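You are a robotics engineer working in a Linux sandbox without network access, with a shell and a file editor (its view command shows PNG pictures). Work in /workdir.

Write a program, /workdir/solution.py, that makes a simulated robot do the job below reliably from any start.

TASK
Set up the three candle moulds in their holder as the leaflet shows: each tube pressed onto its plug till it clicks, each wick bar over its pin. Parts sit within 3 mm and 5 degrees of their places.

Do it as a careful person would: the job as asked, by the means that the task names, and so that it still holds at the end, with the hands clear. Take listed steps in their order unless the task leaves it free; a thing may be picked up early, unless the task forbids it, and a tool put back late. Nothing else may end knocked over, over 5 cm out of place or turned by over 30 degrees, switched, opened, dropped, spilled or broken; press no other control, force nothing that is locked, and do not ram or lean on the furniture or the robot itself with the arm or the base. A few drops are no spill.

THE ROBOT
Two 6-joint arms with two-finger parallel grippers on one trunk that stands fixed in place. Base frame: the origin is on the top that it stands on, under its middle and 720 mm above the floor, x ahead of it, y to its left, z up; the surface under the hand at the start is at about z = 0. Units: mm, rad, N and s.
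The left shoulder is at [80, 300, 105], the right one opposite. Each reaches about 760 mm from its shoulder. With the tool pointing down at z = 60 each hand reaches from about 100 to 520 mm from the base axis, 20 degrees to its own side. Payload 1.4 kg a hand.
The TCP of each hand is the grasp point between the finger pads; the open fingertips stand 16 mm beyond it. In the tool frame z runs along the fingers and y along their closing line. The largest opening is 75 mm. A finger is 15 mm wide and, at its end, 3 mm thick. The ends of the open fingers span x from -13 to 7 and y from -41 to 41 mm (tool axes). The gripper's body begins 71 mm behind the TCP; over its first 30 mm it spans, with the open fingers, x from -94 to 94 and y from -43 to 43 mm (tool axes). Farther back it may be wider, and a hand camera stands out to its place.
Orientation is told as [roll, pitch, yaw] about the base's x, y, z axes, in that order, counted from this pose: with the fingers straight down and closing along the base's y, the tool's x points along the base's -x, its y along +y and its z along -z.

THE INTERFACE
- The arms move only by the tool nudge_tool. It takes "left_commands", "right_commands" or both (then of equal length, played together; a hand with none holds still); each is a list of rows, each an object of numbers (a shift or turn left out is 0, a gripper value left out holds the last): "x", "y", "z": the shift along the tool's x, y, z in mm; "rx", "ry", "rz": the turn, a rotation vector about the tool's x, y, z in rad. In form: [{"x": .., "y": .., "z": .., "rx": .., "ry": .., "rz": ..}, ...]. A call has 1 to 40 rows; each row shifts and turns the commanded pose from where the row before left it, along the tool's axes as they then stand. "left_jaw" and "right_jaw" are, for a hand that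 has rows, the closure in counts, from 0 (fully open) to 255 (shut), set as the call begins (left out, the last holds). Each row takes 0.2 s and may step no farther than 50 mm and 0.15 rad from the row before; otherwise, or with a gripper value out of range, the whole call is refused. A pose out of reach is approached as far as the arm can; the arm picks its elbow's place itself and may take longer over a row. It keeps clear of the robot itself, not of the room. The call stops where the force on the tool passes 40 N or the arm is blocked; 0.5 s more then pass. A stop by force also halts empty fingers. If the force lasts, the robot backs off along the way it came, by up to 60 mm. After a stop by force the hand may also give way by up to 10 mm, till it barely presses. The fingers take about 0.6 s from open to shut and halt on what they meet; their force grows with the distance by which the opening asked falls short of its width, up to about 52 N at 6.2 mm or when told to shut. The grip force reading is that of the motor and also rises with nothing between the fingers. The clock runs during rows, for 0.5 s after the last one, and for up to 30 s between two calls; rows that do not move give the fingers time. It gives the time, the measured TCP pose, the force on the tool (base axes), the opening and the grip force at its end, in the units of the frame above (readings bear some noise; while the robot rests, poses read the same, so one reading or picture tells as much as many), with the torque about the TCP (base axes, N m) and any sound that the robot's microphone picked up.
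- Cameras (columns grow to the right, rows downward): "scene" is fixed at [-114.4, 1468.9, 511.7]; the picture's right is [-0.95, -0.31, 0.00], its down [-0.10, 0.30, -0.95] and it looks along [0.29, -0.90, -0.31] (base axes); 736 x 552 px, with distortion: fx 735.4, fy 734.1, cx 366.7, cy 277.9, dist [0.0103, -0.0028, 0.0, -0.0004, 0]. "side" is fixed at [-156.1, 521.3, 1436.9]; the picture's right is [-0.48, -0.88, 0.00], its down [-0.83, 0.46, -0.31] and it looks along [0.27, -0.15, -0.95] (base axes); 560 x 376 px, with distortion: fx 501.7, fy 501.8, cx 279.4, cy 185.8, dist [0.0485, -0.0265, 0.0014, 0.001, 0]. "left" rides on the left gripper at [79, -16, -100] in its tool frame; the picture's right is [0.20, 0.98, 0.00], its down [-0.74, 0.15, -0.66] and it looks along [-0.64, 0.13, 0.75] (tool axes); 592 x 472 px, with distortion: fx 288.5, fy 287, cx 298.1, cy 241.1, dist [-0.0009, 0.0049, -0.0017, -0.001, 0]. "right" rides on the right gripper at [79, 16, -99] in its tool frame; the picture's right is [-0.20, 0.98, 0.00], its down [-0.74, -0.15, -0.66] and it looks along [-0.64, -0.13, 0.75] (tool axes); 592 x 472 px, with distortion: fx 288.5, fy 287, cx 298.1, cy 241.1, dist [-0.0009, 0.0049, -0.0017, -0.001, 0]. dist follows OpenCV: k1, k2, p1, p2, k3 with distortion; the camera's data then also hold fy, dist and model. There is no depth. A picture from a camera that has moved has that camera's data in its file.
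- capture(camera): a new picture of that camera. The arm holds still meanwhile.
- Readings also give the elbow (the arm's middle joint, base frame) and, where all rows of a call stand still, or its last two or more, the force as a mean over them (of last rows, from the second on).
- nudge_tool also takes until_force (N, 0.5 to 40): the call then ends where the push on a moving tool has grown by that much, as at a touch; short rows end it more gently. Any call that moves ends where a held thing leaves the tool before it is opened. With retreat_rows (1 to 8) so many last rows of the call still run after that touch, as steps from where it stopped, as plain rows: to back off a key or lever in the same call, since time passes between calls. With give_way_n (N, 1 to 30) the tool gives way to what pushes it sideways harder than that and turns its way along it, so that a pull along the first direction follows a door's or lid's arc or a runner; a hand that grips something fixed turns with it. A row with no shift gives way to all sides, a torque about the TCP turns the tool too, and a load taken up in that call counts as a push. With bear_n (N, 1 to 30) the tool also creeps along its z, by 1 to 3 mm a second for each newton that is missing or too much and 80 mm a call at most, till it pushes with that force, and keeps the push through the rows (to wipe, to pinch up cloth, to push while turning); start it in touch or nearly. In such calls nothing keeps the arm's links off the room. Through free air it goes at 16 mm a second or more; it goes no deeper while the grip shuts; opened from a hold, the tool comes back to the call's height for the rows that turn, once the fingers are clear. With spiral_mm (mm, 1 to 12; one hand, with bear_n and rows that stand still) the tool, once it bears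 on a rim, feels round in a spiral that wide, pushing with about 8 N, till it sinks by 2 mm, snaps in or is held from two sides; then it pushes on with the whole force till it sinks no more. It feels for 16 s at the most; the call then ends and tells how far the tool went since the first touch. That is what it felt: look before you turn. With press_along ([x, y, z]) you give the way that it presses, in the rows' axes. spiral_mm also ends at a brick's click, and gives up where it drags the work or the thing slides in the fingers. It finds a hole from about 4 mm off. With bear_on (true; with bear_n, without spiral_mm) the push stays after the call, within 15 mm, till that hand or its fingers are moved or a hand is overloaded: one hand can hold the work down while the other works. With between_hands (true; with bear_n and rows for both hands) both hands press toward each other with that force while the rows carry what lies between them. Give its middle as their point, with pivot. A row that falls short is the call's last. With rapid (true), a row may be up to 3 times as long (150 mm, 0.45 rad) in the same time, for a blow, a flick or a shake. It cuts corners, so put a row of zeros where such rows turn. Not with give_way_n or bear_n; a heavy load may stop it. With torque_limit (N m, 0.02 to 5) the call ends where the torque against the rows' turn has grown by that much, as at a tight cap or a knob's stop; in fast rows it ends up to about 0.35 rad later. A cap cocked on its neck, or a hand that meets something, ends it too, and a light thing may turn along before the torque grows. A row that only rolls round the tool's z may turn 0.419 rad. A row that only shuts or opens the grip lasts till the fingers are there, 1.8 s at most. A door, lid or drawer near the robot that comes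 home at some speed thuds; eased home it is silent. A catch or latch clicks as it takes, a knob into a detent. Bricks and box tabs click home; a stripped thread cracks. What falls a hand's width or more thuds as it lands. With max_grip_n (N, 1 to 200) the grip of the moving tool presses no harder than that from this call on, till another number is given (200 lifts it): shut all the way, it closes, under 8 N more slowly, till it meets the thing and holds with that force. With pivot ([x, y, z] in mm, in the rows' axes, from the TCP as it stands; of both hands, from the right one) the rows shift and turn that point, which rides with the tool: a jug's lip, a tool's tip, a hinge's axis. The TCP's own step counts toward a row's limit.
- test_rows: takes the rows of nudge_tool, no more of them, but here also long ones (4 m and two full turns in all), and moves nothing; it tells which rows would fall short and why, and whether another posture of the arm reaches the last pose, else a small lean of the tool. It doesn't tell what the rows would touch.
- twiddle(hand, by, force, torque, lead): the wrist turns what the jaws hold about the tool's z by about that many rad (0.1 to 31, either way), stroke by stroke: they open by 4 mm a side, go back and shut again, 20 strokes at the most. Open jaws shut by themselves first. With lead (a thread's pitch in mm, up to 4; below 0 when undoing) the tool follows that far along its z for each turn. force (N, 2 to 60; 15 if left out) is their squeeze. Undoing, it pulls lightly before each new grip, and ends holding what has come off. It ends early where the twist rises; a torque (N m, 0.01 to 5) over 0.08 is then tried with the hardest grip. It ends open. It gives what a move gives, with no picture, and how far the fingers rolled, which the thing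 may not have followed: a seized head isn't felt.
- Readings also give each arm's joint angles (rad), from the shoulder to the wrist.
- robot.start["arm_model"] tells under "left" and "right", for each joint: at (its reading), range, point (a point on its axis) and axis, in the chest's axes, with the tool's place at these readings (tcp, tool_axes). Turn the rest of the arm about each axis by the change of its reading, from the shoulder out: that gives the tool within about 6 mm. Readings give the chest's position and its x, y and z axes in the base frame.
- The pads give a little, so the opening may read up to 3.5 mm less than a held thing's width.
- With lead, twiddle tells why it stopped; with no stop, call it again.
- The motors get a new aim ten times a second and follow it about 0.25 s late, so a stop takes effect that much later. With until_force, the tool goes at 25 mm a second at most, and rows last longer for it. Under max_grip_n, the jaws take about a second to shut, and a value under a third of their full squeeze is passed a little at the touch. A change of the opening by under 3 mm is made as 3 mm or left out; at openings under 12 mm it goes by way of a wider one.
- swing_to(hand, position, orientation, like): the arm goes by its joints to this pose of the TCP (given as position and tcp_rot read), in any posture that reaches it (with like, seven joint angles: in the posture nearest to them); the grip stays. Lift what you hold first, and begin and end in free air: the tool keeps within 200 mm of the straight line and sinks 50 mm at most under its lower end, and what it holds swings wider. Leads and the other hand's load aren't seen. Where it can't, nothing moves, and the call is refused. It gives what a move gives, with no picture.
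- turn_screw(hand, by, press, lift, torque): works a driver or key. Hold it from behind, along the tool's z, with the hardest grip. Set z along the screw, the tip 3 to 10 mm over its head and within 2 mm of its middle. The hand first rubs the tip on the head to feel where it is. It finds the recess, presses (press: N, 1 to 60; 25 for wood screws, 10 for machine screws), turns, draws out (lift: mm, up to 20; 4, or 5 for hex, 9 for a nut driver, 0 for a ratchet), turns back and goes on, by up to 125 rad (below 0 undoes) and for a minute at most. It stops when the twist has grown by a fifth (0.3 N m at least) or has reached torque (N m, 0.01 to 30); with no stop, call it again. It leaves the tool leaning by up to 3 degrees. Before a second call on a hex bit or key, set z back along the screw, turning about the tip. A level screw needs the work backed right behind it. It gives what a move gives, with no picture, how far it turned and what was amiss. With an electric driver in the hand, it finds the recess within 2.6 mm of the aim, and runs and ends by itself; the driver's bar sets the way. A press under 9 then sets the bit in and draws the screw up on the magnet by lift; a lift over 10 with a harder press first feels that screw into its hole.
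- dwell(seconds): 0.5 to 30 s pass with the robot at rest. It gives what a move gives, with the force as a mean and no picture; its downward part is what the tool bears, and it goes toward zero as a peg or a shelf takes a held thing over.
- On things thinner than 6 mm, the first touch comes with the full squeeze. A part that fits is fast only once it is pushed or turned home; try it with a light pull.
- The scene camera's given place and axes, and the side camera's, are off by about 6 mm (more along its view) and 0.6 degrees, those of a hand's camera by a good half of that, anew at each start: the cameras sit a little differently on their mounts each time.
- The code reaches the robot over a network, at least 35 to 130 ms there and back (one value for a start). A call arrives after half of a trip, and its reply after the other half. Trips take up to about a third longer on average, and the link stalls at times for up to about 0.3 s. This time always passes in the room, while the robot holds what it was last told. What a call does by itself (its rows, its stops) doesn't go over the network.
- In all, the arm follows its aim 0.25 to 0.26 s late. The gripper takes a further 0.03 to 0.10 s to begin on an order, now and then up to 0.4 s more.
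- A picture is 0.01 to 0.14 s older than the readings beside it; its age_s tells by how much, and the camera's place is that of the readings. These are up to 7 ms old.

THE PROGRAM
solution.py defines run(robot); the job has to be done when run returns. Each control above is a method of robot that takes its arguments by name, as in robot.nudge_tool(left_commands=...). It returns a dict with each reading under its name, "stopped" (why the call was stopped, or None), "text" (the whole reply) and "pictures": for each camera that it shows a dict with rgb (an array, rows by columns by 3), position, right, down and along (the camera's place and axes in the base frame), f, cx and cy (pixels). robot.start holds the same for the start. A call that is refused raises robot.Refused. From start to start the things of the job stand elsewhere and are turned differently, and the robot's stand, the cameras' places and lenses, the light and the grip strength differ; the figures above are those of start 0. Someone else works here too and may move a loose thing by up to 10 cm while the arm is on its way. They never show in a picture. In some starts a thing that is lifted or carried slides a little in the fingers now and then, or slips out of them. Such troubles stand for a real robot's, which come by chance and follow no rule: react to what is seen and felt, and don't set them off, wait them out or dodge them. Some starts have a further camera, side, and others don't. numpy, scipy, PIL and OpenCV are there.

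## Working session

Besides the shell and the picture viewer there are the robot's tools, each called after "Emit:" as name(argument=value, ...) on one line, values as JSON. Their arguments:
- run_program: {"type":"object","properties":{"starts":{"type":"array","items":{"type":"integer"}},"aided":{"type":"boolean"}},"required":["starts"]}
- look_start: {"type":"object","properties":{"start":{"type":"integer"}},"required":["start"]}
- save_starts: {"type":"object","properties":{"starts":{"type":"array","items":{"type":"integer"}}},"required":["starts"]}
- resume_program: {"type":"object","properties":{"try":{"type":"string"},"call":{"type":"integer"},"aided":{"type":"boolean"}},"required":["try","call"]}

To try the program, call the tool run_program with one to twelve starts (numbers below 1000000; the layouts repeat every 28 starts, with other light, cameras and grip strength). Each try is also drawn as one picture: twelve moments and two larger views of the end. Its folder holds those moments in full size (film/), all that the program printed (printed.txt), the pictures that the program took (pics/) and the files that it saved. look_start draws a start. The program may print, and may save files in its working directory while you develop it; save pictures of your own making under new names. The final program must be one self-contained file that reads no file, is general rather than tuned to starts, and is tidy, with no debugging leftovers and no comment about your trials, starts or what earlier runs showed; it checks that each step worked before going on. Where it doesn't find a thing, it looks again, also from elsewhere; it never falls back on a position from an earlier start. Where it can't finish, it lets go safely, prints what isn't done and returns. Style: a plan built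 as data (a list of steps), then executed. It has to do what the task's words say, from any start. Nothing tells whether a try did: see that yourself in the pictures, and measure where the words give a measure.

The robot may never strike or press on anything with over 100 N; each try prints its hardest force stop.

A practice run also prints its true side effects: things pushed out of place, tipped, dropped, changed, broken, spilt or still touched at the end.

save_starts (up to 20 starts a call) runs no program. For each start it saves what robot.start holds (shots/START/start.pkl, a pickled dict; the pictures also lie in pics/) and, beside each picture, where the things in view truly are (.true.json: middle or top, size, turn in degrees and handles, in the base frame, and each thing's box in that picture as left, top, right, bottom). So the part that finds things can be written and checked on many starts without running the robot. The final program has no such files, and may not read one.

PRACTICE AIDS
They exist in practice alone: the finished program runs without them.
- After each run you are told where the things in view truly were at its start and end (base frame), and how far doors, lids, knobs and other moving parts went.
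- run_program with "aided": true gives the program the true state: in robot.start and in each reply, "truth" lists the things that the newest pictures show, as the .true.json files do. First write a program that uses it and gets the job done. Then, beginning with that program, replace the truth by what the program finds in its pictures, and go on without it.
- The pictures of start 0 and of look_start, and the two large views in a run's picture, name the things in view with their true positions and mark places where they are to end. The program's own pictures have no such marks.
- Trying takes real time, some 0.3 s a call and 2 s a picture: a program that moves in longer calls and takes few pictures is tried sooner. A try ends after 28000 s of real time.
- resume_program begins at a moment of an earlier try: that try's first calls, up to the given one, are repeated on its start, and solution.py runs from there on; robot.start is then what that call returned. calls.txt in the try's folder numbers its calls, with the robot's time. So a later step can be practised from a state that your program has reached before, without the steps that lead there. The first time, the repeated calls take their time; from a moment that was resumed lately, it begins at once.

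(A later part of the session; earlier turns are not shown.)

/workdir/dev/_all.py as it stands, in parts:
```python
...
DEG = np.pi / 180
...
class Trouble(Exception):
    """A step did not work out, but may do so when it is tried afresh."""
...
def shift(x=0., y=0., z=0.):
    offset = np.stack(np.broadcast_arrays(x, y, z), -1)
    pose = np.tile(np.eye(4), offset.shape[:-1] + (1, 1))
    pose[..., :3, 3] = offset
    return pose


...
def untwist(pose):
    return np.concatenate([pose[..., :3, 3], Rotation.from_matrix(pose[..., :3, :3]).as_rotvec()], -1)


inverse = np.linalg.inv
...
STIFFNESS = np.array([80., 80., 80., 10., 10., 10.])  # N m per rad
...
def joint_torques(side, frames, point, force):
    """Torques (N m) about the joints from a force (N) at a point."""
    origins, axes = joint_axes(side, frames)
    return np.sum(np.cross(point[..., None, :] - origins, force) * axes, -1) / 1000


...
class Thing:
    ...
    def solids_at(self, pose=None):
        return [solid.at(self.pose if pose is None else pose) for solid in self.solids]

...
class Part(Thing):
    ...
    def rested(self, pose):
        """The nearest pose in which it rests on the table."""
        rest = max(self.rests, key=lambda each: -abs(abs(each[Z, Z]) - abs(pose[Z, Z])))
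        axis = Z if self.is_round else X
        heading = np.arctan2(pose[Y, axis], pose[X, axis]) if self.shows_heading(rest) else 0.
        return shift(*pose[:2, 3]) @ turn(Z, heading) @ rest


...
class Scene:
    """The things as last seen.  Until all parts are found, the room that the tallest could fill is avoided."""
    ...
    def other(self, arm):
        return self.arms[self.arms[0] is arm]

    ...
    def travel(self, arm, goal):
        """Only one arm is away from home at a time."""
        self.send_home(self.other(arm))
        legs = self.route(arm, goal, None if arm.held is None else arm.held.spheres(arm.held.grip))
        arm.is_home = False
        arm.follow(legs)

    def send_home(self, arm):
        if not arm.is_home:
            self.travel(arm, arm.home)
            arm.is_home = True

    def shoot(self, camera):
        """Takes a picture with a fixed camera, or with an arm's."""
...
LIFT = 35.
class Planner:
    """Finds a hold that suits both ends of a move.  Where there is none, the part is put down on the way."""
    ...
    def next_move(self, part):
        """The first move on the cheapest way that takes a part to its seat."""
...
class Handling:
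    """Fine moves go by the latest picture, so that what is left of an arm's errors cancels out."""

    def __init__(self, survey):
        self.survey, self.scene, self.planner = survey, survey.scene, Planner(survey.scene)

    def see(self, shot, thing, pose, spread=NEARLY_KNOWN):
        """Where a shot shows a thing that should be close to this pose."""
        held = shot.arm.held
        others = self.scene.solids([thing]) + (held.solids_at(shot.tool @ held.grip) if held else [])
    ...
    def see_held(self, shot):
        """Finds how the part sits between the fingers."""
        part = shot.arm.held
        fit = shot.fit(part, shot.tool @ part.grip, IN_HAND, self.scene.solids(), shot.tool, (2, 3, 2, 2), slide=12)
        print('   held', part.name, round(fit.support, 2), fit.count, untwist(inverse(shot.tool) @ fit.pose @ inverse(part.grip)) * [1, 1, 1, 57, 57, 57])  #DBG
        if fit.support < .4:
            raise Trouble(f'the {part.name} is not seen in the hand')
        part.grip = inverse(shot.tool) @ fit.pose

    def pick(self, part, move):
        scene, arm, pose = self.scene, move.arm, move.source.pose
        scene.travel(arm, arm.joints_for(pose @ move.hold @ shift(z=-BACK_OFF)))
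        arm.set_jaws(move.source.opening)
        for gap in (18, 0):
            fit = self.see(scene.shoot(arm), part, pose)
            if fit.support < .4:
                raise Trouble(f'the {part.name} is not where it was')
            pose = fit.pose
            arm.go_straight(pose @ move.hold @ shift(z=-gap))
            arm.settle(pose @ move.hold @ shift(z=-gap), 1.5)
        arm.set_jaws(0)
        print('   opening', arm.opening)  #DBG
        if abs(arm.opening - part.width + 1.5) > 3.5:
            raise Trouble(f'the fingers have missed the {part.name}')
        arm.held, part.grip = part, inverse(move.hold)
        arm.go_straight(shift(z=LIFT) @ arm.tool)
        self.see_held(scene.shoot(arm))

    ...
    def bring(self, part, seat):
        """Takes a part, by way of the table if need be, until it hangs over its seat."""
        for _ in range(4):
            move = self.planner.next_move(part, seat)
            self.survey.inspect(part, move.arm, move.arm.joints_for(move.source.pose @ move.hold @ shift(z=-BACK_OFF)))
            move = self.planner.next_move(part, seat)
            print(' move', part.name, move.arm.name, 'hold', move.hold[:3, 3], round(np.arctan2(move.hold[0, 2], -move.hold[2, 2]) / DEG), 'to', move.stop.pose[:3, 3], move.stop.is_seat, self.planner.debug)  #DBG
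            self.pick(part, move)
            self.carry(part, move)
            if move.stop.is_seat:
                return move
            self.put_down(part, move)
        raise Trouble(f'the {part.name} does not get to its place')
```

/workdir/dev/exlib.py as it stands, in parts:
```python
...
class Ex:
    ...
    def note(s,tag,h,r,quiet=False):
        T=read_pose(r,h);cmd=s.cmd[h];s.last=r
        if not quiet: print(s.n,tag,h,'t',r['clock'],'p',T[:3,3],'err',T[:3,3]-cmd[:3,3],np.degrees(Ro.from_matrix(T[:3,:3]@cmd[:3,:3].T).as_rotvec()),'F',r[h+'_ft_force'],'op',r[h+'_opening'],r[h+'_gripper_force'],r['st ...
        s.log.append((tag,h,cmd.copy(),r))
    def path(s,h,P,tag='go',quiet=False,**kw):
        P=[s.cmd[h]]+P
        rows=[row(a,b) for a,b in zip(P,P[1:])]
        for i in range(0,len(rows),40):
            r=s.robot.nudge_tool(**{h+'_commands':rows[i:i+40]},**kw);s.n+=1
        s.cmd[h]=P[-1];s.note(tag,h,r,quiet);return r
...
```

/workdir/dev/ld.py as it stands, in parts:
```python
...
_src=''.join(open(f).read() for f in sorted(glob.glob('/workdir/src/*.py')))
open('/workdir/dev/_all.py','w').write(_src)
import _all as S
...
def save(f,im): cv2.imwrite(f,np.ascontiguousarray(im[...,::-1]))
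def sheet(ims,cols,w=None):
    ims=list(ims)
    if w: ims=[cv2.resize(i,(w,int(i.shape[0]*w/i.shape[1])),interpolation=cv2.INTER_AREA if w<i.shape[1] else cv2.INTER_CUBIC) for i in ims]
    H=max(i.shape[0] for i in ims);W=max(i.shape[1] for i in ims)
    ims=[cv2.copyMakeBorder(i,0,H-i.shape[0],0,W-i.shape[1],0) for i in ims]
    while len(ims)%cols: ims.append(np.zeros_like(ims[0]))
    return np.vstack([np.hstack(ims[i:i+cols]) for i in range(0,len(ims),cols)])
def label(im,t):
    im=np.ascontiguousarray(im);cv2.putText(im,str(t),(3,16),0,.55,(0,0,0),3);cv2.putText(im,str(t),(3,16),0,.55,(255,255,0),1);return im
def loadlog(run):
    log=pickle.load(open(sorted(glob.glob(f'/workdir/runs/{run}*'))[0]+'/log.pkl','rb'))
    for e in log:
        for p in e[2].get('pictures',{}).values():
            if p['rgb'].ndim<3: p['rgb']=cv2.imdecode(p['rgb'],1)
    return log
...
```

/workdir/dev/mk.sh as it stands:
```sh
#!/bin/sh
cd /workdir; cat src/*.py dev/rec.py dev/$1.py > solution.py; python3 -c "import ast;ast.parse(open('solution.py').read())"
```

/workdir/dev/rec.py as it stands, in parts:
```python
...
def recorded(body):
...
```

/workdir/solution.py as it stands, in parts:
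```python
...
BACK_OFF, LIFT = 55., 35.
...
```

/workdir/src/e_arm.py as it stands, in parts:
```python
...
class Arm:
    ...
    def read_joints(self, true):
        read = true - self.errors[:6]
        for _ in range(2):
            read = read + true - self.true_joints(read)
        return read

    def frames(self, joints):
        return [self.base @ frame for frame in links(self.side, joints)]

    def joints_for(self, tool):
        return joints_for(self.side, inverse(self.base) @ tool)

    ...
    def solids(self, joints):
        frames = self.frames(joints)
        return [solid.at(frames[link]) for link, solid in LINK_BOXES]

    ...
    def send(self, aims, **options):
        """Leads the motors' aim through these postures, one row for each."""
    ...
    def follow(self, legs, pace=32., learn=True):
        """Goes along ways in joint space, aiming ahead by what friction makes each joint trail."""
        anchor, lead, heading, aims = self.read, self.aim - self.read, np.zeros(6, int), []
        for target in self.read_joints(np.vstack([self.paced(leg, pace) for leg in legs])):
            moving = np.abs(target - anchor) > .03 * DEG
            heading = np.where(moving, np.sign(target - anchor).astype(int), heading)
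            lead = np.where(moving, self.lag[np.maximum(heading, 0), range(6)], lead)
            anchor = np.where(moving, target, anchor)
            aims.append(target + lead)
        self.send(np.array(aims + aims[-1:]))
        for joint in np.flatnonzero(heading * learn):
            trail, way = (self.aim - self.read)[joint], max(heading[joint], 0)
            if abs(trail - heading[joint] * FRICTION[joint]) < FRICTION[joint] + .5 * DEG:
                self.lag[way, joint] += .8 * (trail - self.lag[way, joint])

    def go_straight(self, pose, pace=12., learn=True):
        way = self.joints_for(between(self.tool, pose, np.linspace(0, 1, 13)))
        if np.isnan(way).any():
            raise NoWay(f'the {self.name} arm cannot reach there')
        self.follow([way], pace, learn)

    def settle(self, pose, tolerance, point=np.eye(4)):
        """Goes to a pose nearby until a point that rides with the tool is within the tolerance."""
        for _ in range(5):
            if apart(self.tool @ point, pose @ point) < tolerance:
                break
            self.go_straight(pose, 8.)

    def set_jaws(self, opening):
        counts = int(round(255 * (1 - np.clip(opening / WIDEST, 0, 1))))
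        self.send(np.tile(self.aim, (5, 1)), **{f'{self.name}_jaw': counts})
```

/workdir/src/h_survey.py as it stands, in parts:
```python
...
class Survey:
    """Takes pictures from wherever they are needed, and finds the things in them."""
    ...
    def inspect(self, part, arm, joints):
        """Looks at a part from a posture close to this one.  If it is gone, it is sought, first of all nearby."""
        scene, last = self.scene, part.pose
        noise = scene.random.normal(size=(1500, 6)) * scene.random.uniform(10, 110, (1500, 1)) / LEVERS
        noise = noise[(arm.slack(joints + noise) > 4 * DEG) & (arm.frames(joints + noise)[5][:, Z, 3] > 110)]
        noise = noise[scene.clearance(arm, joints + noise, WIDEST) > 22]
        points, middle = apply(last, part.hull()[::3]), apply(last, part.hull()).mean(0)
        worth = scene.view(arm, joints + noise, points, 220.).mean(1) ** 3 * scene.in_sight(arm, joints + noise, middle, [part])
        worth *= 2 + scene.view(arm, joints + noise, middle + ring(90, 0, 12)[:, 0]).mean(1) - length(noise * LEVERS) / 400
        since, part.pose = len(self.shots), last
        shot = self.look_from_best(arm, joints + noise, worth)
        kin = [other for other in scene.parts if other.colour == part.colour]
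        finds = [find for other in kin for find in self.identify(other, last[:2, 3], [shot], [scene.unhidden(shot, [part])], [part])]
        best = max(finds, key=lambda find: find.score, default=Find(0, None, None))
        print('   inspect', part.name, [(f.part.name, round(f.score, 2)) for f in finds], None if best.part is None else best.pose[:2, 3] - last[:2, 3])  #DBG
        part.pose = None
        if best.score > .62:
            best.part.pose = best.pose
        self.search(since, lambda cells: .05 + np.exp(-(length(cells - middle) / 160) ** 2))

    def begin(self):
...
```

```bash
cd /workdir && cat > src/j_handling.py <<'E'
# ---------------------------------------------------------------- taking and placing parts

NEARLY_KNOWN = np.array([4, 4, 2, .006, .006, .05])
IN_HAND = np.array([3, .4, 3, .008, .05, .008])
IN_SEAT = np.array([2, 2, 3, .04, .04, .1])
FEELERS = [(0, 0)] * 3 + [(radius * np.cos(2.4 * k), radius * np.sin(2.4 * k)) for k in range(13) for radius in [.5 * (k + 2) ** .5]]


def mm_deg(pose):  #DBG
    return untwist(pose) * [1, 1, 1, 57.3, 57.3, 57.3]  #DBG


class Handling:
    """Fine moves go by the latest picture, so that what is left of an arm's errors cancels out."""

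    def __init__(self, survey):
        self.survey, self.scene, self.planner = survey, survey.scene, Planner(survey.scene)

    def see(self, shot, thing, pose, spread=NEARLY_KNOWN, about=None):
        """Where a shot shows a thing, or a stack, that should be close to this pose."""
        held = shot.arm.held
        others = self.scene.solids(getattr(thing, 'things', [thing])) + (held.solids_at(shot.tool @ held.grip) if held else [])
        frame = shift(*(pose if about is None else about)[:3, 3])
        fit = shot.fit(thing, pose, spread, others, frame, (2, 3, 2, 2), slide=12)
        print('    see', thing.name, round(fit.support, 2), fit.count, mm_deg(inverse(frame) @ fit.pose @ inverse(pose) @ frame))  #DBG
        if fit.support < .4:
            raise Trouble(f'the {thing.name} is not seen where it should be')
        return fit.pose

    def see_held(self, shot):
        """Finds how the part sits between the fingers."""
        part = shot.arm.held
        fit = shot.fit(part, shot.tool @ part.grip, IN_HAND, self.scene.solids(), shot.tool, (2, 3, 2, 2), slide=12)
        print('    held', part.name, round(fit.support, 2), fit.count, mm_deg(inverse(shot.tool) @ fit.pose @ inverse(part.grip)))  #DBG
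        if fit.support < .4:
            raise Trouble(f'the {part.name} is not seen in the hand')
        part.grip = inverse(shot.tool) @ fit.pose

    def grasp(self, part, move):
        scene, arm, pose = self.scene, move.arm, move.source.pose
        scene.travel(arm, arm.joints_for(pose @ move.hold @ shift(z=-part.back_off)))
        arm.set_jaws(move.source.opening)
        for gap in (18, 0):
            pose = self.see(scene.shoot(arm), part, pose)
            arm.go_straight(pose @ move.hold @ shift(z=-gap))
            arm.settle(pose @ move.hold @ shift(z=-gap), 1.5)
        arm.set_jaws(0)
        print('    opening', arm.opening, 'grip', arm.robot.log[-1][2][arm.name + '_gripper_force'])  #DBG
        if not max(move.width - 4.5, 1) < arm.opening < move.width + 2:
            raise Trouble(f'the fingers have missed the {part.name}')
        arm.held, part.grip = part, inverse(arm.tool) @ pose
        part.grip[Y, 3] = inverse(move.hold)[Y, 3]
        part.grip[:3, :3] = inverse(move.hold)[:3, :3]

    def carry(self, part, move):
        arm = move.arm
        self.see_held(self.scene.shoot(arm))
        self.scene.travel(arm, arm.joints_for(shift(z=move.stop.lift) @ move.target.pose @ move.hold))
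        self.see_held(self.scene.shoot(arm))

    def let_go(self, arm, opening):
        part, arm.held = arm.held, None
        part.pose = arm.tool @ part.grip
        arm.set_jaws(opening)
        arm.go_straight(arm.tool @ shift(z=-part.back_off))

    def put_down(self, part, move):
        arm = move.arm
        goal = move.target.pose @ inverse(part.grip)
        arm.go_straight(shift(z=7) @ goal)
        arm.settle(shift(z=7) @ goal, 1.5)
        arm.go_straight(shift(z=-1.5) @ goal, 4., learn=False)
        self.let_go(arm, move.target.opening)
        part.pose = part.rested(part.pose)

    def bring(self, part):
        """Takes a part, by way of the table if need be, until it hangs over its seat."""
        for _ in range(4):
            move = self.planner.next_move(part)
            self.survey.inspect(part, move.arm, move.arm.joints_for(move.source.pose @ move.hold @ shift(z=-BACK_OFF)))
            move = self.planner.next_move(part)
            print(len(self.scene.robot.log), 'move', part.name, move.arm.name, 'w', move.width, 'hold', move.hold[:3, 3], round(np.arcsin(-move.hold[2, 0]) / DEG), 'to', move.stop.pose[:3, 3], move.stop.is_seat, self.planner.debug)  #DBG
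            self.grasp(part, move)
            move.arm.go_straight(shift(z=LIFT) @ move.arm.tool)
            self.carry(part, move)
            if move.stop.is_seat:
                return move
            self.put_down(part, move)
        raise Trouble(f'the {part.name} does not get to its place')

    def insert(self, part, move):
        """Lines the held part up and lowers it lightly, again and again until it enters.  Gives its pose in the seat."""
        arm, holder = move.arm, self.scene.holder
        seat, seen = shift(z=-part.release) @ move.target.pose, holder.pose
        for offset in FEELERS:
            arm.go_straight(shift(*offset, part.entry + 6) @ seat @ inverse(part.grip), 15.)
            shot = self.scene.shoot(arm)
            self.see_held(shot)
            seen = self.see(shot, part.base, seen, about=seat @ part.tip)
            seat = shift(*(seen @ part.seat @ part.tip - seat @ part.tip)[:3, 3]) @ seat
            goal = shift(*offset) @ seat @ inverse(part.grip)
            arm.settle(shift(z=part.entry + 5) @ goal, .8, part.grip @ part.tip)
            print('    hover', (arm.tool @ part.grip @ part.tip - seat @ part.tip)[:3, 3])  #DBG
            arm.go_straight(shift(z=part.entry - 6) @ goal, 3., learn=False)
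            print(len(self.scene.robot.log), '   tap', np.round(offset, 1), (arm.tool @ part.grip @ part.tip - seat @ part.tip)[:3, 3], 'entry', part.entry, arm.force)  #DBG
            if (arm.tool @ part.grip @ part.tip - seat @ part.tip)[Z, 3] < part.entry - 2.5:
                return shift(*offset) @ seat
        raise Trouble(f'the {part.name} does not go in')

    def press(self, arm, part, seat):
        """Aims below the seat by as much as the joints give under a growing force along the tube, until it clicks."""
        joints = arm.joints_for(shift(z=(seat - arm.tool @ part.grip)[Z, 3]) @ arm.tool)
        give = joint_torques(arm.side, arm.frames(joints), seat[:3, 3], np.array([0, 0, -1.])) / STIFFNESS
        rest, arm.heard = arm.read_joints(joints), ''
        print('    give', give / DEG)  #DBG
        for force in range(4, 37, 4):
            arm.send(np.linspace(arm.aim, rest + force * give, 5)[1:])
            print(len(self.scene.robot.log), '   press', force, mm_deg(inverse(shift(*seat[:3, 3])) @ arm.tool @ part.grip @ inverse(seat) @ shift(*seat[:3, 3])), arm.force, arm.heard, [k for k in arm.robot.log[-1][2] if 'left' not in k and 'right' not in k and 'chest' not in k][2:])  #DBG
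            if 'click' in arm.robot.log[-1][2]['text']:
                print(arm.robot.log[-1][2]['text'][-200:])  #DBG
                break
        arm.send(np.linspace(arm.aim, rest, 8)[1:])

    def check(self, shot, part):
        """Measures how a part sits on its base."""
        seat = self.see(shot, part.base, self.scene.holder.pose, about=part.pose) @ part.seat
        offset = inverse(seat) @ self.see(shot, part, seat, IN_SEAT)
        print('  check', part.name, mm_deg(offset))  #DBG

    def install(self, part):
        move = self.bring(part)
        arm, seat = move.arm, self.insert(part, move)
        if isinstance(part, Tube):
            self.press(arm, part, seat)
            self.see_held(self.scene.shoot(arm))  #DBG
        else:
            arm.go_straight(shift(z=part.release - 1.5) @ seat @ inverse(part.grip), 5., learn=False)
        print('    down', (arm.tool @ part.grip - seat)[:3, 3], arm.force)  #DBG
        self.let_go(arm, move.target.opening)
        part.pose, part.is_seated = self.scene.holder.pose @ part.seat, True
        self.check(self.scene.shoot(arm), part)


E
sed -i 's/shift(z=-BACK_OFF)))/shift(z=-55)))/' src/j_handling.py
python3 - <<'E'
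p='/workdir/src/e_arm.py';s=open(p).read()
s=s.replace("""        for _ in range(5):
            if apart""","""        for _ in range(3):
            if apart""")
s=s.replace("+= .8 * (trail","+= .6 * (trail")
open(p,'w').write(s)
p='/workdir/src/h_survey.py';s=open(p).read()
s=s.replace("kin = [other for other in scene.parts if other.colour == part.colour]","kin = [other for other in scene.parts if other.colour == part.colour and not other.is_seated]")
s=s.replace("print('   inspect', part.name, [(f.part.name, round(f.score, 2)) for f in finds]","print('    inspect', part.name, [(f.part.name, round(float(f.score), 2)) for f in finds]")
open(p,'w').write(s)
E
cat > dev/x3.py <<'E'
def body(robot):
    scene=Scene(robot);sv=Survey(scene);sv.begin();h=Handling(sv)
    for p in scene.plugs[::-1]+scene.tubes[::-1]+scene.bars[::-1]:
        h.install(p)
    for a in scene.arms: scene.send_home(a)
run=recorded(body)
E
dev/mk.sh x3
```

```text
(no output)
```

Emit:
run_program(starts=[0,6,10])

```text
start 0: the program ran to its end; ended at 749 s after 399 calls; force stops 0; side effects: none; picture: runs/015_start0/film.png
truly, at the start (base frame, mm): slim mould plug middle [138.0, 511.0, 84.0], turned -177.0 degrees; short wick bar middle [174.0, 145.0, 9.0], turned -10.0 degrees; middle mould plug middle [278.0, 545.0, 69.0], turned -50.0 degrees; middle wick bar middle [200.0, 301.0, 9.0], turned -161.0 degrees; stout mould plug middle [304.0, 676.0, 54.0], turned 160.0 degrees; long wick bar middle [438.0, 82.0, 9.0], turned 37.0 degrees; slim mould tube middle [203.0, 59.0, 18.0], turned 148.0 degrees; middle mould tube middle [420.0, 286.0, 23.0], turned -69.0 degrees; stout mould tube middle [402.0, -235.0, 27.0], turned -11.0 degrees; leaflet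 middle [615.0, 466.0, 133.0], turned -85.0 degrees
truly, at the end (base frame, mm): slim mould plug middle [330.0, 279.0, 98.0], turned 107.0 degrees; short wick bar middle [329.0, 279.0, 160.0], turned 89.0 degrees; middle mould plug middle [330.0, 196.0, 83.0], turned -141.0 degrees; middle wick bar middle [329.0, 196.0, 130.0], turned -90.0 degrees; stout mould plug middle [330.0, 104.0, 68.0], turned -5.0 degrees; long wick bar middle [331.0, 105.0, 100.0], turned -90.0 degrees; slim mould tube middle [330.0, 279.0, 92.0], turned -136.0 degrees; middle mould tube middle [330.0, 196.0, 77.0], turned 75.0 degrees; stout mould tube middle [330.0, 104.0, 62.0], turned -148.0 degrees
-0.2  2.7]
    see stout tube 0.81 148 [ 0.    1.75  2.12 -0.02 -0.07  0.71]
    see long bar 0.88 105 [ 0.56 -1.55 -1.51 -0.32  0.17 -0.87]
  check long bar [-1.56 -0.54 -1.51  0.18  0.32 -0.87]
    inspect middle bar [('short bar', 0.74), ('middle bar', 0.94)] [-0.72  1.28]
332 move middle bar left w 64.0 hold [ 0.    0.87 21.96] -5 to [180. -40.   0.] False (35, 19)
    see middle bar 0.98 105 [-0.33 -0.94  0.22 -0.09 -0.03 -0.27]
    see middle bar 0.95 102 [-0.1  -0.29 -0.25 -0.12 -0.07  0.02]
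    opening 63.1 grip 52.0
    held middle bar 0.87 66 [ 1.23 -0.02 -0.9  -0.03 -1.48 -0.02]
    held middle bar 0.86 68 [ 0.22 -0.04 -0.19 -0.04 -0.19 -0.01]
    inspect middle bar [('short bar', 0.64), ('middle bar', 0.9)] [-0.43 -1.15]
352 move middle bar left w 64.0 hold [-0.   -2.59 21.66] 15 to [330.79 195.22 123.  ] True (16, 16)
    see middle bar 0.83 89 [-0.54  0.01 -0.37 -0.19  0.25  0.2 ]
    see middle bar 0.84 90 [-1.16 -0.89  0.77 -0.12  0.15 -0.47]
    opening 63.1 grip 51.8
    held middle bar 0.75 57 [ 0.42  0.02 -0.21 -0.1  -1.51  0.  ]
    held middle bar 0.74 56 [-0.27  0.03  0.08  0.05  0.86 -0.23]
    held middle bar 0.72 55 [ 0.03 -0.    0.02 -0.06 -0.17  0.01]
    see middle tube 0.88 198 [-1.87  1.88  2.05  0.09 -0.17  0.87]
    hover [ 0.36 -0.34 29.38]
373    tap [0 0] [ 0.41  0.6  19.06] entry 24.0 [1.6 0.4 0.9]
    down [ 0.73 -0.02  2.83] [ 3.2 -0.1  1.2]
    see middle tube 0.9 175 [-2.68  0.99  2.7   0.22 -0.35  1.82]
    see middle bar 0.86 89 [ 1.47  0.28 -1.59 -0.22 -0.31 -2.09]
  check middle bar [ 0.23 -1.47 -1.6  -0.31  0.25 -2.09]
    inspect short bar [('short bar', 0.89)] [-2.08 -0.11]
379 move short bar left w 54.0 hold [-0.   -3.42 21.4 ] 20 to [330.69 280.22 153.  ] True (15, 15)
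    see short bar 0.82 84 [ 0.92  0.62 -0.1  -0.02  0.1   0.19]
    see short bar 0.81 83 [-0.83 -0.93 -0.13 -0.03  0.04 -0.15]
    opening 53.2 grip 51.9
    held short bar 0.69 49 [ 0.13 -0.02 -0.34 -0.08 -0.4   0.08]
    held short bar 0.67 46 [-0.89  0.    0.87  0.11  0.52 -0.06]
    held short bar 0.67 47 [ 0.28  0.01 -0.3   0.12  0.27 -0.29]
    see slim tube 0.85 190 [-2.28 -0.19  2.46  0.07 -0.38  2.15]
    hover [ 0.45 -0.14 29.27]
395    tap [0 0] [ 0.98 -0.09 19.64] entry 24.0 [ 1.5 -0.3  1.4]
    down [1.73 0.39 1.97] [2.1 0.  2.8]
    see slim tube 0.89 157 [-3.44 -0.84  3.82  0.22 -0.65 -0.06]
    see short bar 0.82 80 [ 2.76  0.24 -2.54 -0.05  1.23 -0.35]
  check short bar [ 0.23 -2.73 -2.57  1.23  0.06 -0.35]
calls 400 cpu 57

start 6: the program ran to its end; ended at 326 s after 153 calls; force stops 0; side effects: cm tube stout is still touched; picture: runs/015_start6/film.png
truly, at the start (base frame, mm): slim mould plug middle [234.0, 207.0, 84.0], turned 12.0 degrees; short wick bar middle [351.0, -494.0, 9.0], turned -108.0 degrees; middle mould plug middle [183.0, 123.0, 69.0], turned -69.0 degrees; middle wick bar middle [178.0, -427.0, 9.0], turned -70.0 degrees; stout mould plug middle [412.0, -123.0, 54.0], turned -124.0 degrees; long wick bar middle [271.0, -21.0, 9.0], turned -73.0 degrees; slim mould tube middle [415.0, -297.0, 18.0], turned 58.0 degrees; middle mould tube middle [189.0, -269.0, 23.0], turned -118.0 degrees; stout mould tube middle [222.0, -654.0, 27.0], turned -106.0 degrees; leaflet middle [593.0, -114.0, 133.0], turned -91.0 degrees
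truly, at the end (base frame, mm): slim mould plug middle [280.0, -168.0, 98.0], turned -93.0 degrees; short wick bar middle [351.0, -494.0, 9.0], turned -108.0 degrees; middle mould plug middle [279.0, -255.0, 83.0], turned -126.0 degrees; middle wick bar middle [178.0, -427.0, 9.0], turned -70.0 degrees; stout mould plug middle [280.0, -345.0, 71.0], turned 135.0 degrees; long wick bar middle [271.0, -21.0, 9.0], turned -73.0 degrees; slim mould tube middle [415.0, -297.0, 18.0], turned 58.0 degrees; middle mould tube middle [189.0, -269.0, 23.0], turned -118.0 degrees; stout mould tube middle [388.0, 11.0, 54.0], turned 164.0 degrees; leaflet middle [593.0, -114.0, 133.0], turned -91.0 degrees; flower block middle [225.0, 835.0, 9.0], turned -90.0 degrees
n [-0.13 -0.36  0.12] [ 0.3 -0.2  2.9]
    see holder 0.93 136 [-0.2  -0.34  0.73  0.02  0.04  0.23]
    see middle plug 0.86 107 [-0.86  0.1   0.02  0.74  0.67 -0.42]
  check middle plug [ 0.11  0.86  0.01  0.67 -0.75 -0.42]
    inspect slim plug [('slim plug', 0.88)] [ 2.33 -2.17]
110 move slim plug left w 3.0 hold [  0.   0. 112.] 40 to [ 281.07 -169.53   14.  ] True (15, 15)
    see slim plug 0.82 106 [-0.64 -1.03  1.86 -0.05  0.2  -0.02]
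    see slim plug 0.8 105 [-0.09  0.74  0.63  0.05  0.24 -0.1 ]
    opening 2.5 grip 56.7
    held slim plug 0.76 78 [ 0.04  0.13  0.64 -0.03  0.17  0.02]
    held slim plug 0.79 81 [-0.41 -0.02  0.71 -0.04  0.29  0.04]
    held slim plug 0.75 77 [-0.11  0.03 -0.38  0.05  0.23 -0.05]
    see holder 0.97 122 [ 0.03  0.37  0.65  0.06  0.14 -0.02]
    hover [ 1.14  0.01 11.08]
127    tap [0 0] [ 0.54 -0.89  6.25] entry 8.0 [ 2.6 -5.3  3.1]
    held slim plug 0.75 77 [-0.2   0.01  0.38  0.    0.14 -0.  ]
    see holder 0.97 119 [-0.34 -0.25 -0.42  0.08  0.05  0.08]
    hover [ 1.94 -1.66 17.77]
133    tap [0 0] [-1.53  0.18  4.73] entry 8.0 [ 4.7 -6.2  2. ]
    down [ 0.4  -0.3   2.44] [-0.5 -0.2  1.1]
    see holder 0.97 132 [0.01 0.51 0.72 0.07 0.11 0.04]
    see slim plug 0.81 95 [0.66 1.46 1.7  1.09 0.04 0.2 ]
  check slim plug [ 1.47 -0.66  1.7   0.04 -1.09  0.2 ]
    inspect stout tube [('slim tube', 0.4), ('slim tube', 0.45), ('middle tube', 0.65), ('stout tube', 0.85)] [ 1.63 -0.04]
141 move stout tube right w 55.0 hold [ 3.35  0.   22.72] -42 to [380.  20.  35.] False (24, 12)
    see stout tube 0.7 121 [-0.52  1.73  1.07 -0.19  0.04  0.74]
    see stout tube 0.67 107 [-1.86  0.19 -0.74  0.65 -0.17 -0.09]
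    opening 54.3 grip 57.3
    held stout tube 0.78 59 [-0.61  0.65  0.44  0.05  3.21  0.08]
    held stout tube 0.39 29 [-3.23 -0.42  5.56 -0.09 -1.41 -0.09]
Traceback (most recent call last):
  File "solution.py", line 1586, in run
    try: body(rec)
         ~~~~^^^^^
  File "solution.py", line 1596, in body
    h.install(p)
    ~~~~~~~~~^^^
  File "solution.py", line 1558, in install
    move = self.bring(part)
  File "solution.py", line 1512, in bring
    self.carry(part, move)
    ~~~~~~~~~~^^^^^^^^^^^^
  File "solution.py", line 1486, in carry
    self.see_held(self.scene.shoot(arm))
    ~~~~~~~~~~~~~^^^^^^^^^^^^^^^^^^^^^^^
  File "solution.py", line 1463, in see_held
    raise Trouble(f'the {part.name} is not seen in the hand')
<run_path>.Trouble: the stout tube is not seen in the hand

calls 154 cpu 42

start 10: the program ran to its end; ended at 363 s after 178 calls; force stops 0; side effects: none; picture: runs/015_start10/film.png
truly, at the start (base frame, mm): slim mould plug middle [239.0, 341.0, 84.0], turned -170.0 degrees; short wick bar middle [291.0, 2.0, 9.0], turned -61.0 degrees; middle mould plug middle [285.0, 574.0, 69.0], turned 113.0 degrees; middle wick bar middle [465.0, 241.0, 9.0], turned -33.0 degrees; stout mould plug middle [292.0, 459.0, 54.0], turned -174.0 degrees; long wick bar middle [152.0, 415.0, 9.0], turned 120.0 degrees; slim mould tube middle [460.0, 39.0, 18.0], turned -138.0 degrees; middle mould tube middle [196.0, 159.0, 23.0], turned -165.0 degrees; stout mould tube middle [199.0, -190.0, 27.0], turned 129.0 degrees
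truly, at the end (base frame, mm): slim mould plug middle [329.0, 281.0, 98.0], turned 159.0 degrees; short wick bar middle [291.0, 2.0, 9.0], turned -61.0 degrees; middle mould plug middle [329.0, 195.0, 83.0], turned 38.0 degrees; middle wick bar middle [465.0, 241.0, 9.0], turned -33.0 degrees; stout mould plug middle [330.0, 105.0, 68.0], turned 67.0 degrees; long wick bar middle [152.0, 415.0, 9.0], turned 120.0 degrees; slim mould tube middle [460.0, 39.0, 18.0], turned -138.0 degrees; middle mould tube middle [226.0, 253.0, 23.0], turned -57.0 degrees; stout mould tube middle [330.0, 105.0, 62.0], turned 44.0 degrees
1  -0.11  0.1  -0.   -0.2   5.89]
    opening 54.9 grip 51.2
    held stout tube 0.9 103 [-0.22 -0.28 -2.55 -0.05 -1.14  0.03]
    held stout tube 0.84 107 [-0.22  0.07  0.36 -0.01  0.25  0.01]
    held stout tube 0.81 101 [ 0.12 -0.03 -0.06  0.02  0.01  0.  ]
    see stout plug 0.77 93 [-0.38  1.16 -0.28 -0.19 -0.02  0.07]
    hover [-1.26 -0.49 14.26]
160    tap [0 0] [-0.97  0.23  4.09] entry 10.0 [0.2 0.5 0.3]
    give [0.   0.22 0.21 0.24 0.04 0.  ]
161    press 4 [-0.79  1.07  2.21  0.27  0.19  0.11] [-0.7  0.1  4.9]  ['clock', 'pictures']
162    press 8 [-1.19  1.27  1.61  0.27  0.18  0.11] [ 1.2 -1.   9.6]  ['clock', 'pictures']
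163    press 12 [-1.29  1.6   1.02  0.34  0.17  0.02] [-2.2  0.5 11.2]  ['clock', 'pictures']
164    press 16 [-1.59  1.84  0.63  0.42  0.16  0.15] [ 0.1 -0.7 16. ]  ['clock', 'pictures']
165    press 20 [-2.74  2.93 -0.94  0.68  0.59  0.08] [-2.3  1.3 17.7]  ['clock', 'heard', 'pictures']
166    press 24 [-4.68  4.31 -3.31  0.88  0.99  0.06] [-0.2 -0.2 21.8]  ['clock', 'pictures']
167    press 28 [-5.54  5.28 -6.57  1.26  1.44  0.12] [-0.2 -0.2 23. ]  ['clock', 'pictures']
168    press 32 [-6.34  4.8  -6.87  1.31  1.47  0.  ] [ 0.5 -0.3 28. ]  ['clock', 'pictures']
169    press 36 [-6.36  5.22 -7.27  1.36  1.5   0.  ] [ 0.8 -0.9 32.8]  ['clock', 'pictures']
    held stout tube 0.81 102 [ 0.01 -0.   -0.09 -0.05 -0.57  0.03]
    down [-1.44  0.78  1.67] [ 2.3 -0.6  1.4]
    see stout plug 0.93 113 [ 0.03  0.84  0.25 -0.15 -0.03  0.14]
    see stout tube 0.81 142 [-2.04  2.85  1.31  1.54  1.05  4.89]
  check stout tube [ 2.85  2.04  1.32  1.04 -1.54  4.9 ]
    inspect middle tube [('slim tube', 0.59), ('middle tube', 0.83)] [-5.68 -1.67]
176 move middle tube left w 45.0 hold [3.83 0.   4.21] -50 to [380. 460.  50.] False (25, 11)
    see middle tube 0.17 30 [ 2.35  3.98  2.66 -0.01  0.05  2.09]
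Traceback (most recent call last):
  File "solution.py", line 1586, in run
    try: body(rec)
         ~~~~^^^^^
  File "solution.py", line 1596, in body
    h.install(p)
    ~~~~~~~~~^^^
  File "solution.py", line 1558, in install
    move = self.bring(part)
  File "solution.py", line 1510, in bring
    self.grasp(part, move)
    ~~~~~~~~~~^^^^^^^^^^^^
  File "solution.py", line 1471, in grasp
    pose = self.see(scene.shoot(arm), part, pose)
  File "solution.py", line 1454, in see
    raise Trouble(f'the {thing.name} is not seen where it should be')
<run_path>.Trouble: the middle tube is not seen where it should be

calls 179 cpu 38
```

```bash
cd /workdir && grep -E "move|tap|press|give|down|check|heard" runs/015_start0/printed.txt | sed "s/\['clock', 'pictures'\]//" | cut -c1-170; echo; grep -E "move|tap|down|check|hover" runs/015_start6/printed.txt; python3 - <<'E'
import sys;sys.path.insert(0,'/workdir/dev')
from ld import *
for run in ('015_start0','015_start6','015_start10'):
    log=loadlog(run)
    for i,e in enumerate(log):
        if 'heard' in e[2]: print(run,i,repr(e[2]['heard']))
E
```

```text
52 move stout plug left w 3.0 hold [ 0.  0. 52.] 10 to [330.9  105.22  14.  ] True (12, 12)
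69    tap [0 0] [-0.27  0.45  0.49] entry 8.0 [ 0.3 -0.1  0.7]
    down [0.26 0.19 0.28] [ 1.4 -2.2  1.4]
  check stout plug [ 0.3  -0.08  0.24 -0.26 -1.09  1.63]
77 move middle plug left w 3.0 hold [ 0.  0. 82.] 10 to [330.79 195.22  14.  ] True (13, 13)
94    tap [0 0] [-0.51 -0.49  1.47] entry 8.0 [1.5 0.2 1. ]
    down [-0.51  0.8  -0.72] [-1.2  0.4  2.4]
  check middle plug [ 0.47  0.79 -0.18  0.19 -0.76  0.15]
101 move slim plug left w 3.0 hold [  0.   0. 112.] 20 to [330.69 280.22  14.  ] True (14, 14)
119    tap [0 0] [-0.3   1.67  3.51] entry 8.0 [ 2.4 -0.7  1.8]
    down [-0.43 -0.85 -0.49] [0.9 1.2 3.6]
  check slim plug [ 0.38  1.07  0.7   0.95 -0.71 -0.02]
126 move stout tube right w 55.0 hold [3.35 0.   0.72] -42 to [340. -80.  35.] False (24, 11)
146 move stout tube left w 55.0 hold [-1.87  0.   23.64] 22 to [330.9  105.22  62.  ] True (12, 12)
169    tap [0 0] [-0.37  0.65  2.51] entry 10.0 [0.8 0.1 1.7]
    give [ 0.    0.22  0.2   0.22  0.05 -0.  ]
170    press 4 [-0.23  0.64  1.71  0.44  0.24 -0.15] [ 1.8 -1.   7.2]  
171    press 8 [-0.45  1.08  1.19  0.25  0.   -0.11] [0.7 0.8 9.4]  
172    press 12 [-0.99  0.99  0.7   0.24  0.12 -0.15] [ 0.1  0.  13.9]  
173    press 16 [-1.02  1.35  0.32  0.44  0.24 -0.21] [-2.4  1.4 16.3]  
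174    press 20 [-1.75  1.74 -1.36  0.63  0.36 -0.21] [ 1.1  1.2 20.5]  ['clock', 'heard', 'pictures']
175    press 24 [-4.04  3.44 -4.77  1.17  1.   -0.25] [-0.5  1.1 22.8]  
176    press 28 [-4.83  4.23 -6.72  1.4   1.27 -0.17] [-0.2  1.2 26. ]  
177    press 32 [-4.95  4.77 -7.21  1.5   1.33 -0.17] [ 0.6 -0.3 28.6]  
178    press 36 [-5.09  5.28 -7.79  1.54  1.48 -0.21] [-0.1  0.1 31.7]  
    down [-0.    0.81  1.23] [-2.1  1.2  0.9]
  check stout tube [-0.68 -0.48 -0.43  0.47 -0.43  2.7 ]
185 move middle tube left w 45.0 hold [3.83 0.   4.21] -50 to [380. 460.  50.] False (26, 12)
208 move middle tube left w 45.0 hold [-2.5   0.   38.33] 30 to [330.79 195.22  77.  ] True (15, 15)
225    tap [0 0] [-1.63  0.9   2.43] entry 10.0 [0.1 0.5 0.2]
    give [ 0.    0.19  0.23  0.44 -0.01 -0.  ]
226    press 4 [-2.08  0.5   1.62  0.09  0.31 -0.35] [1.4 0.1 7.4]  
227    press 8 [-2.28  1.19  0.92  0.09  0.31 -0.35] [-0.4  1.4  9.4]  
228    press 12 [-2.95  1.5   0.43  0.11  0.42 -0.35] [ 1.1 -0.9 14. ]  
229    press 16 [-4.    2.1  -0.34  0.28  0.67 -0.35] [ 0.4 -0.2 16.6]  
230    press 20 [-5.81  2.73 -4.29  0.45  1.21 -0.43] [-0.1 -2.1 18.3]  ['clock', 'heard', 'pictures']
231    press 24 [-7.78  3.58 -6.85  0.67  1.69 -0.49] [-1.2 -1.2 21.3]  
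232    press 28 [-8.4   3.87 -7.23  0.82  1.89 -0.44] [ 0.2 -2.5 25.8]  
233    press 32 [-9.19  3.8  -7.61  0.86  2.05 -0.55] [ 1.2 -0.4 30.4]  
234    press 36 [-9.71  3.67 -8.09  0.97  2.26 -0.58] [-1.3 -0.3 31.9]  
    down [-2.16  1.31  0.84] [-2.  -0.6 -0.7]
  check middle tube [ 1.25  2.13 -0.01  1.45 -0.35 -5.22]
246 move slim tube right w 35.0 hold [-4.41  0.    7.35] 62 to [440. -80.  65.] False (30, 13)
267 move slim tube left w 35.0 hold [-3.08  0.   30.94] 38 to [330.69 280.22  92.  ] True (17, 17)
289    tap [0 0] [ 0.11 -1.15  4.38] entry 10.0 [1.7 1.4 0.9]
    give [0.   0.18 0.24 0.51 0.13 0.01]
290    press 4 [-1.82  0.2   1.19  0.   -0.16  0.09] [-2.   0.3  5.5]  
291    press 8 [-2.12 -0.11  0.42  0.12  0.04 -0.08] [-1.2 -0.3  9.3]  
292    press 12 [-3.    0.71 -0.86  0.2   0.19  0.09] [-0.6 -0.3 13.2]  ['clock', 'heard', 'pictures']
293    press 16 [-4.78  1.2  -3.28  0.22  0.89  0.26] [ 0.2 -0.8 15.1]  
294    press 20 [-5.88  1.5  -4.65  0.21  1.09  0.25] [-3.  -0.6 19. ]  
295    press 24 [-9.62  1.64 -7.35  0.31  1.94  0.31] [-1.6  1.1 22.1]  
296    press 28 [-10.55   1.94  -7.71   0.33   2.19   0.36] [ 0.2  0.4 26.6]  
297    press 32 [-11.15   1.76  -8.19   0.37   2.36   0.44] [-0.3  2.2 30.9]  
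298    press 36 [-11.62   1.75  -8.57   0.34   2.5    0.38] [ 0.7  0.1 33.9]  
    down [-3.25  0.27 -0.41] [-3.7  0.   1. ]
  check slim tube [ -1.19  -2.42  -1.43   1.69  -0.17 -10.62]
306 move long bar left w 14.0 hold [-2.59  0.   24.66] 15 to [330.9  105.22  93.  ] True (16, 16)
325    tap [0 0] [ 0.37  0.59 18.7 ] entry 24.0 [ 1.6 -1.4  1.8]
    down [-0.16 -0.8   1.07] [ 0.4 -0.2  2.7]
  check long bar [-1.56 -0.54 -1.51  0.18  0.32 -0.87]
332 move middle bar left w 64.0 hold [ 0.    0.87 21.96] -5 to [180. -40.   0.] False (35, 19)
352 move middle bar left w 64.0 hold [-0.   -2.59 21.66] 15 to [330.79 195.22 123.  ] True (16, 16)
373    tap [0 0] [ 0.41  0.6  19.06] entry 24.0 [1.6 0.4 0.9]
    down [ 0.73 -0.02  2.83] [ 3.2 -0.1  1.2]
  check middle bar [ 0.23 -1.47 -1.6  -0.31  0.25 -2.09]
379 move short bar left w 54.0 hold [-0.   -3.42 21.4 ] 20 to [330.69 280.22 153.  ] True (15, 15)
395    tap [0 0] [ 0.98 -0.09 19.64] entry 24.0 [ 1.5 -0.3  1.4]
    down [1.73 0.39 1.97] [2.1 0.  2.8]
  check short bar [ 0.23 -2.73 -2.57  1.23  0.06 -0.35]

57 move stout plug right w 3.0 hold [ 0.  0. 52.] 10 to [ 281.2  -344.53   14.  ] True (12, 12)
    hover [-0.64  1.77 11.41]
77    tap [0 0] [ 0.58 -1.89  4.32] entry 8.0 [2.2 1.3 2. ]
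    down [ 0.63 -0.98  3.83] [ 0.6 -0.1  5.2]
  check stout plug [-0.79 -0.51  3.55 -0.52 -0.38  0.1 ]
84 move middle plug right w 3.0 hold [ 0.  0. 82.] 20 to [ 281.14 -254.53   14.  ] True (13, 13)
    hover [-0.12 -0.02 12.67]
103    tap [0 0] [0.24 0.84 3.4 ] entry 8.0 [1.6 1.3 1.6]
    down [-0.13 -0.36  0.12] [ 0.3 -0.2  2.9]
  check middle plug [ 0.11  0.86  0.01  0.67 -0.75 -0.42]
110 move slim plug left w 3.0 hold [  0.   0. 112.] 40 to [ 281.07 -169.53   14.  ] True (15, 15)
    hover [ 1.14  0.01 11.08]
127    tap [0 0] [ 0.54 -0.89  6.25] entry 8.0 [ 2.6 -5.3  3.1]
    hover [ 1.94 -1.66 17.77]
133    tap [0 0] [-1.53  0.18  4.73] entry 8.0 [ 4.7 -6.2  2. ]
    down [ 0.4  -0.3   2.44] [-0.5 -0.2  1.1]
  check slim plug [ 1.47 -0.66  1.7   0.04 -1.09  0.2 ]
141 move stout tube right w 55.0 hold [ 3.35  0.   22.72] -42 to [380.  20.  35.] False (24, 12)
    move = self.bring(part)
    self.carry(part, move)
015_start0 173 'snap'
015_start0 229 'snap'
015_start0 291 'snap'
015_start10 164 'snap'
```

View /workdir/runs/015_start0/film.png

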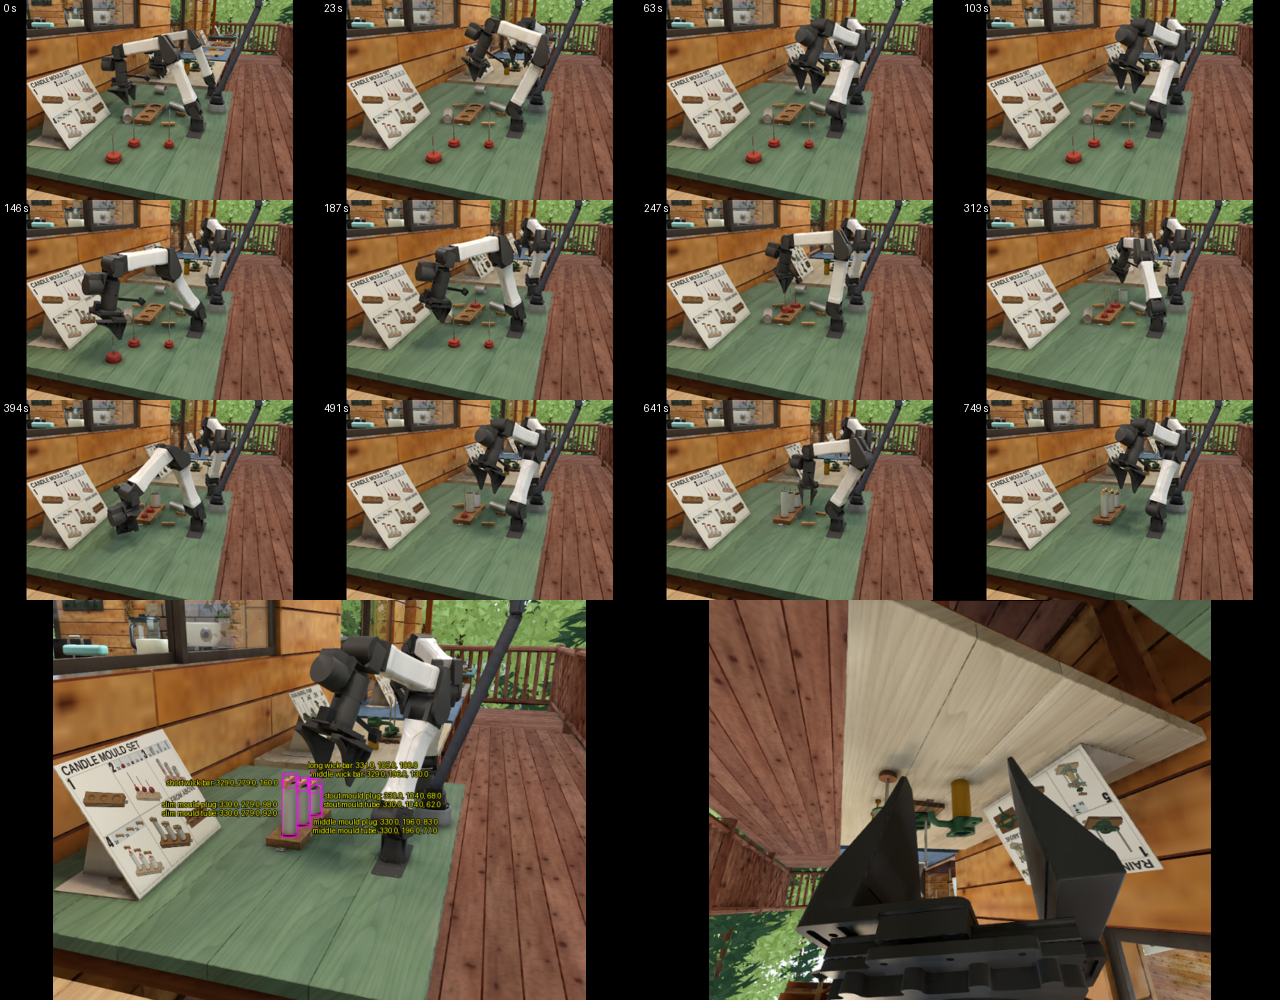

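```bash
cd /workdir && cat > dev/pics.py <<'E'
from ld import *
# pics.py cols RUN:a-b ...
cols=int(sys.argv[1]);ims=[]
for spec in sys.argv[2:]:
    run,r=spec.split(':');a,b=map(int,r.split('-'));log=loadlog(run)
    ims+=[label(p['rgb'].copy(),f'{run} {i} {n}') for i,e in enumerate(log) if a<=i<=b and e[0]=='capture' for n,p in e[2]['pictures'].items()]
save('pics/a.png',sheet(ims,cols,1600//cols if cols>2 else None))
E
python3 dev/pics.py 4 015_start6:140-154 015_start10:172-179 015_start6:79-82
```

```text
(no output)
```

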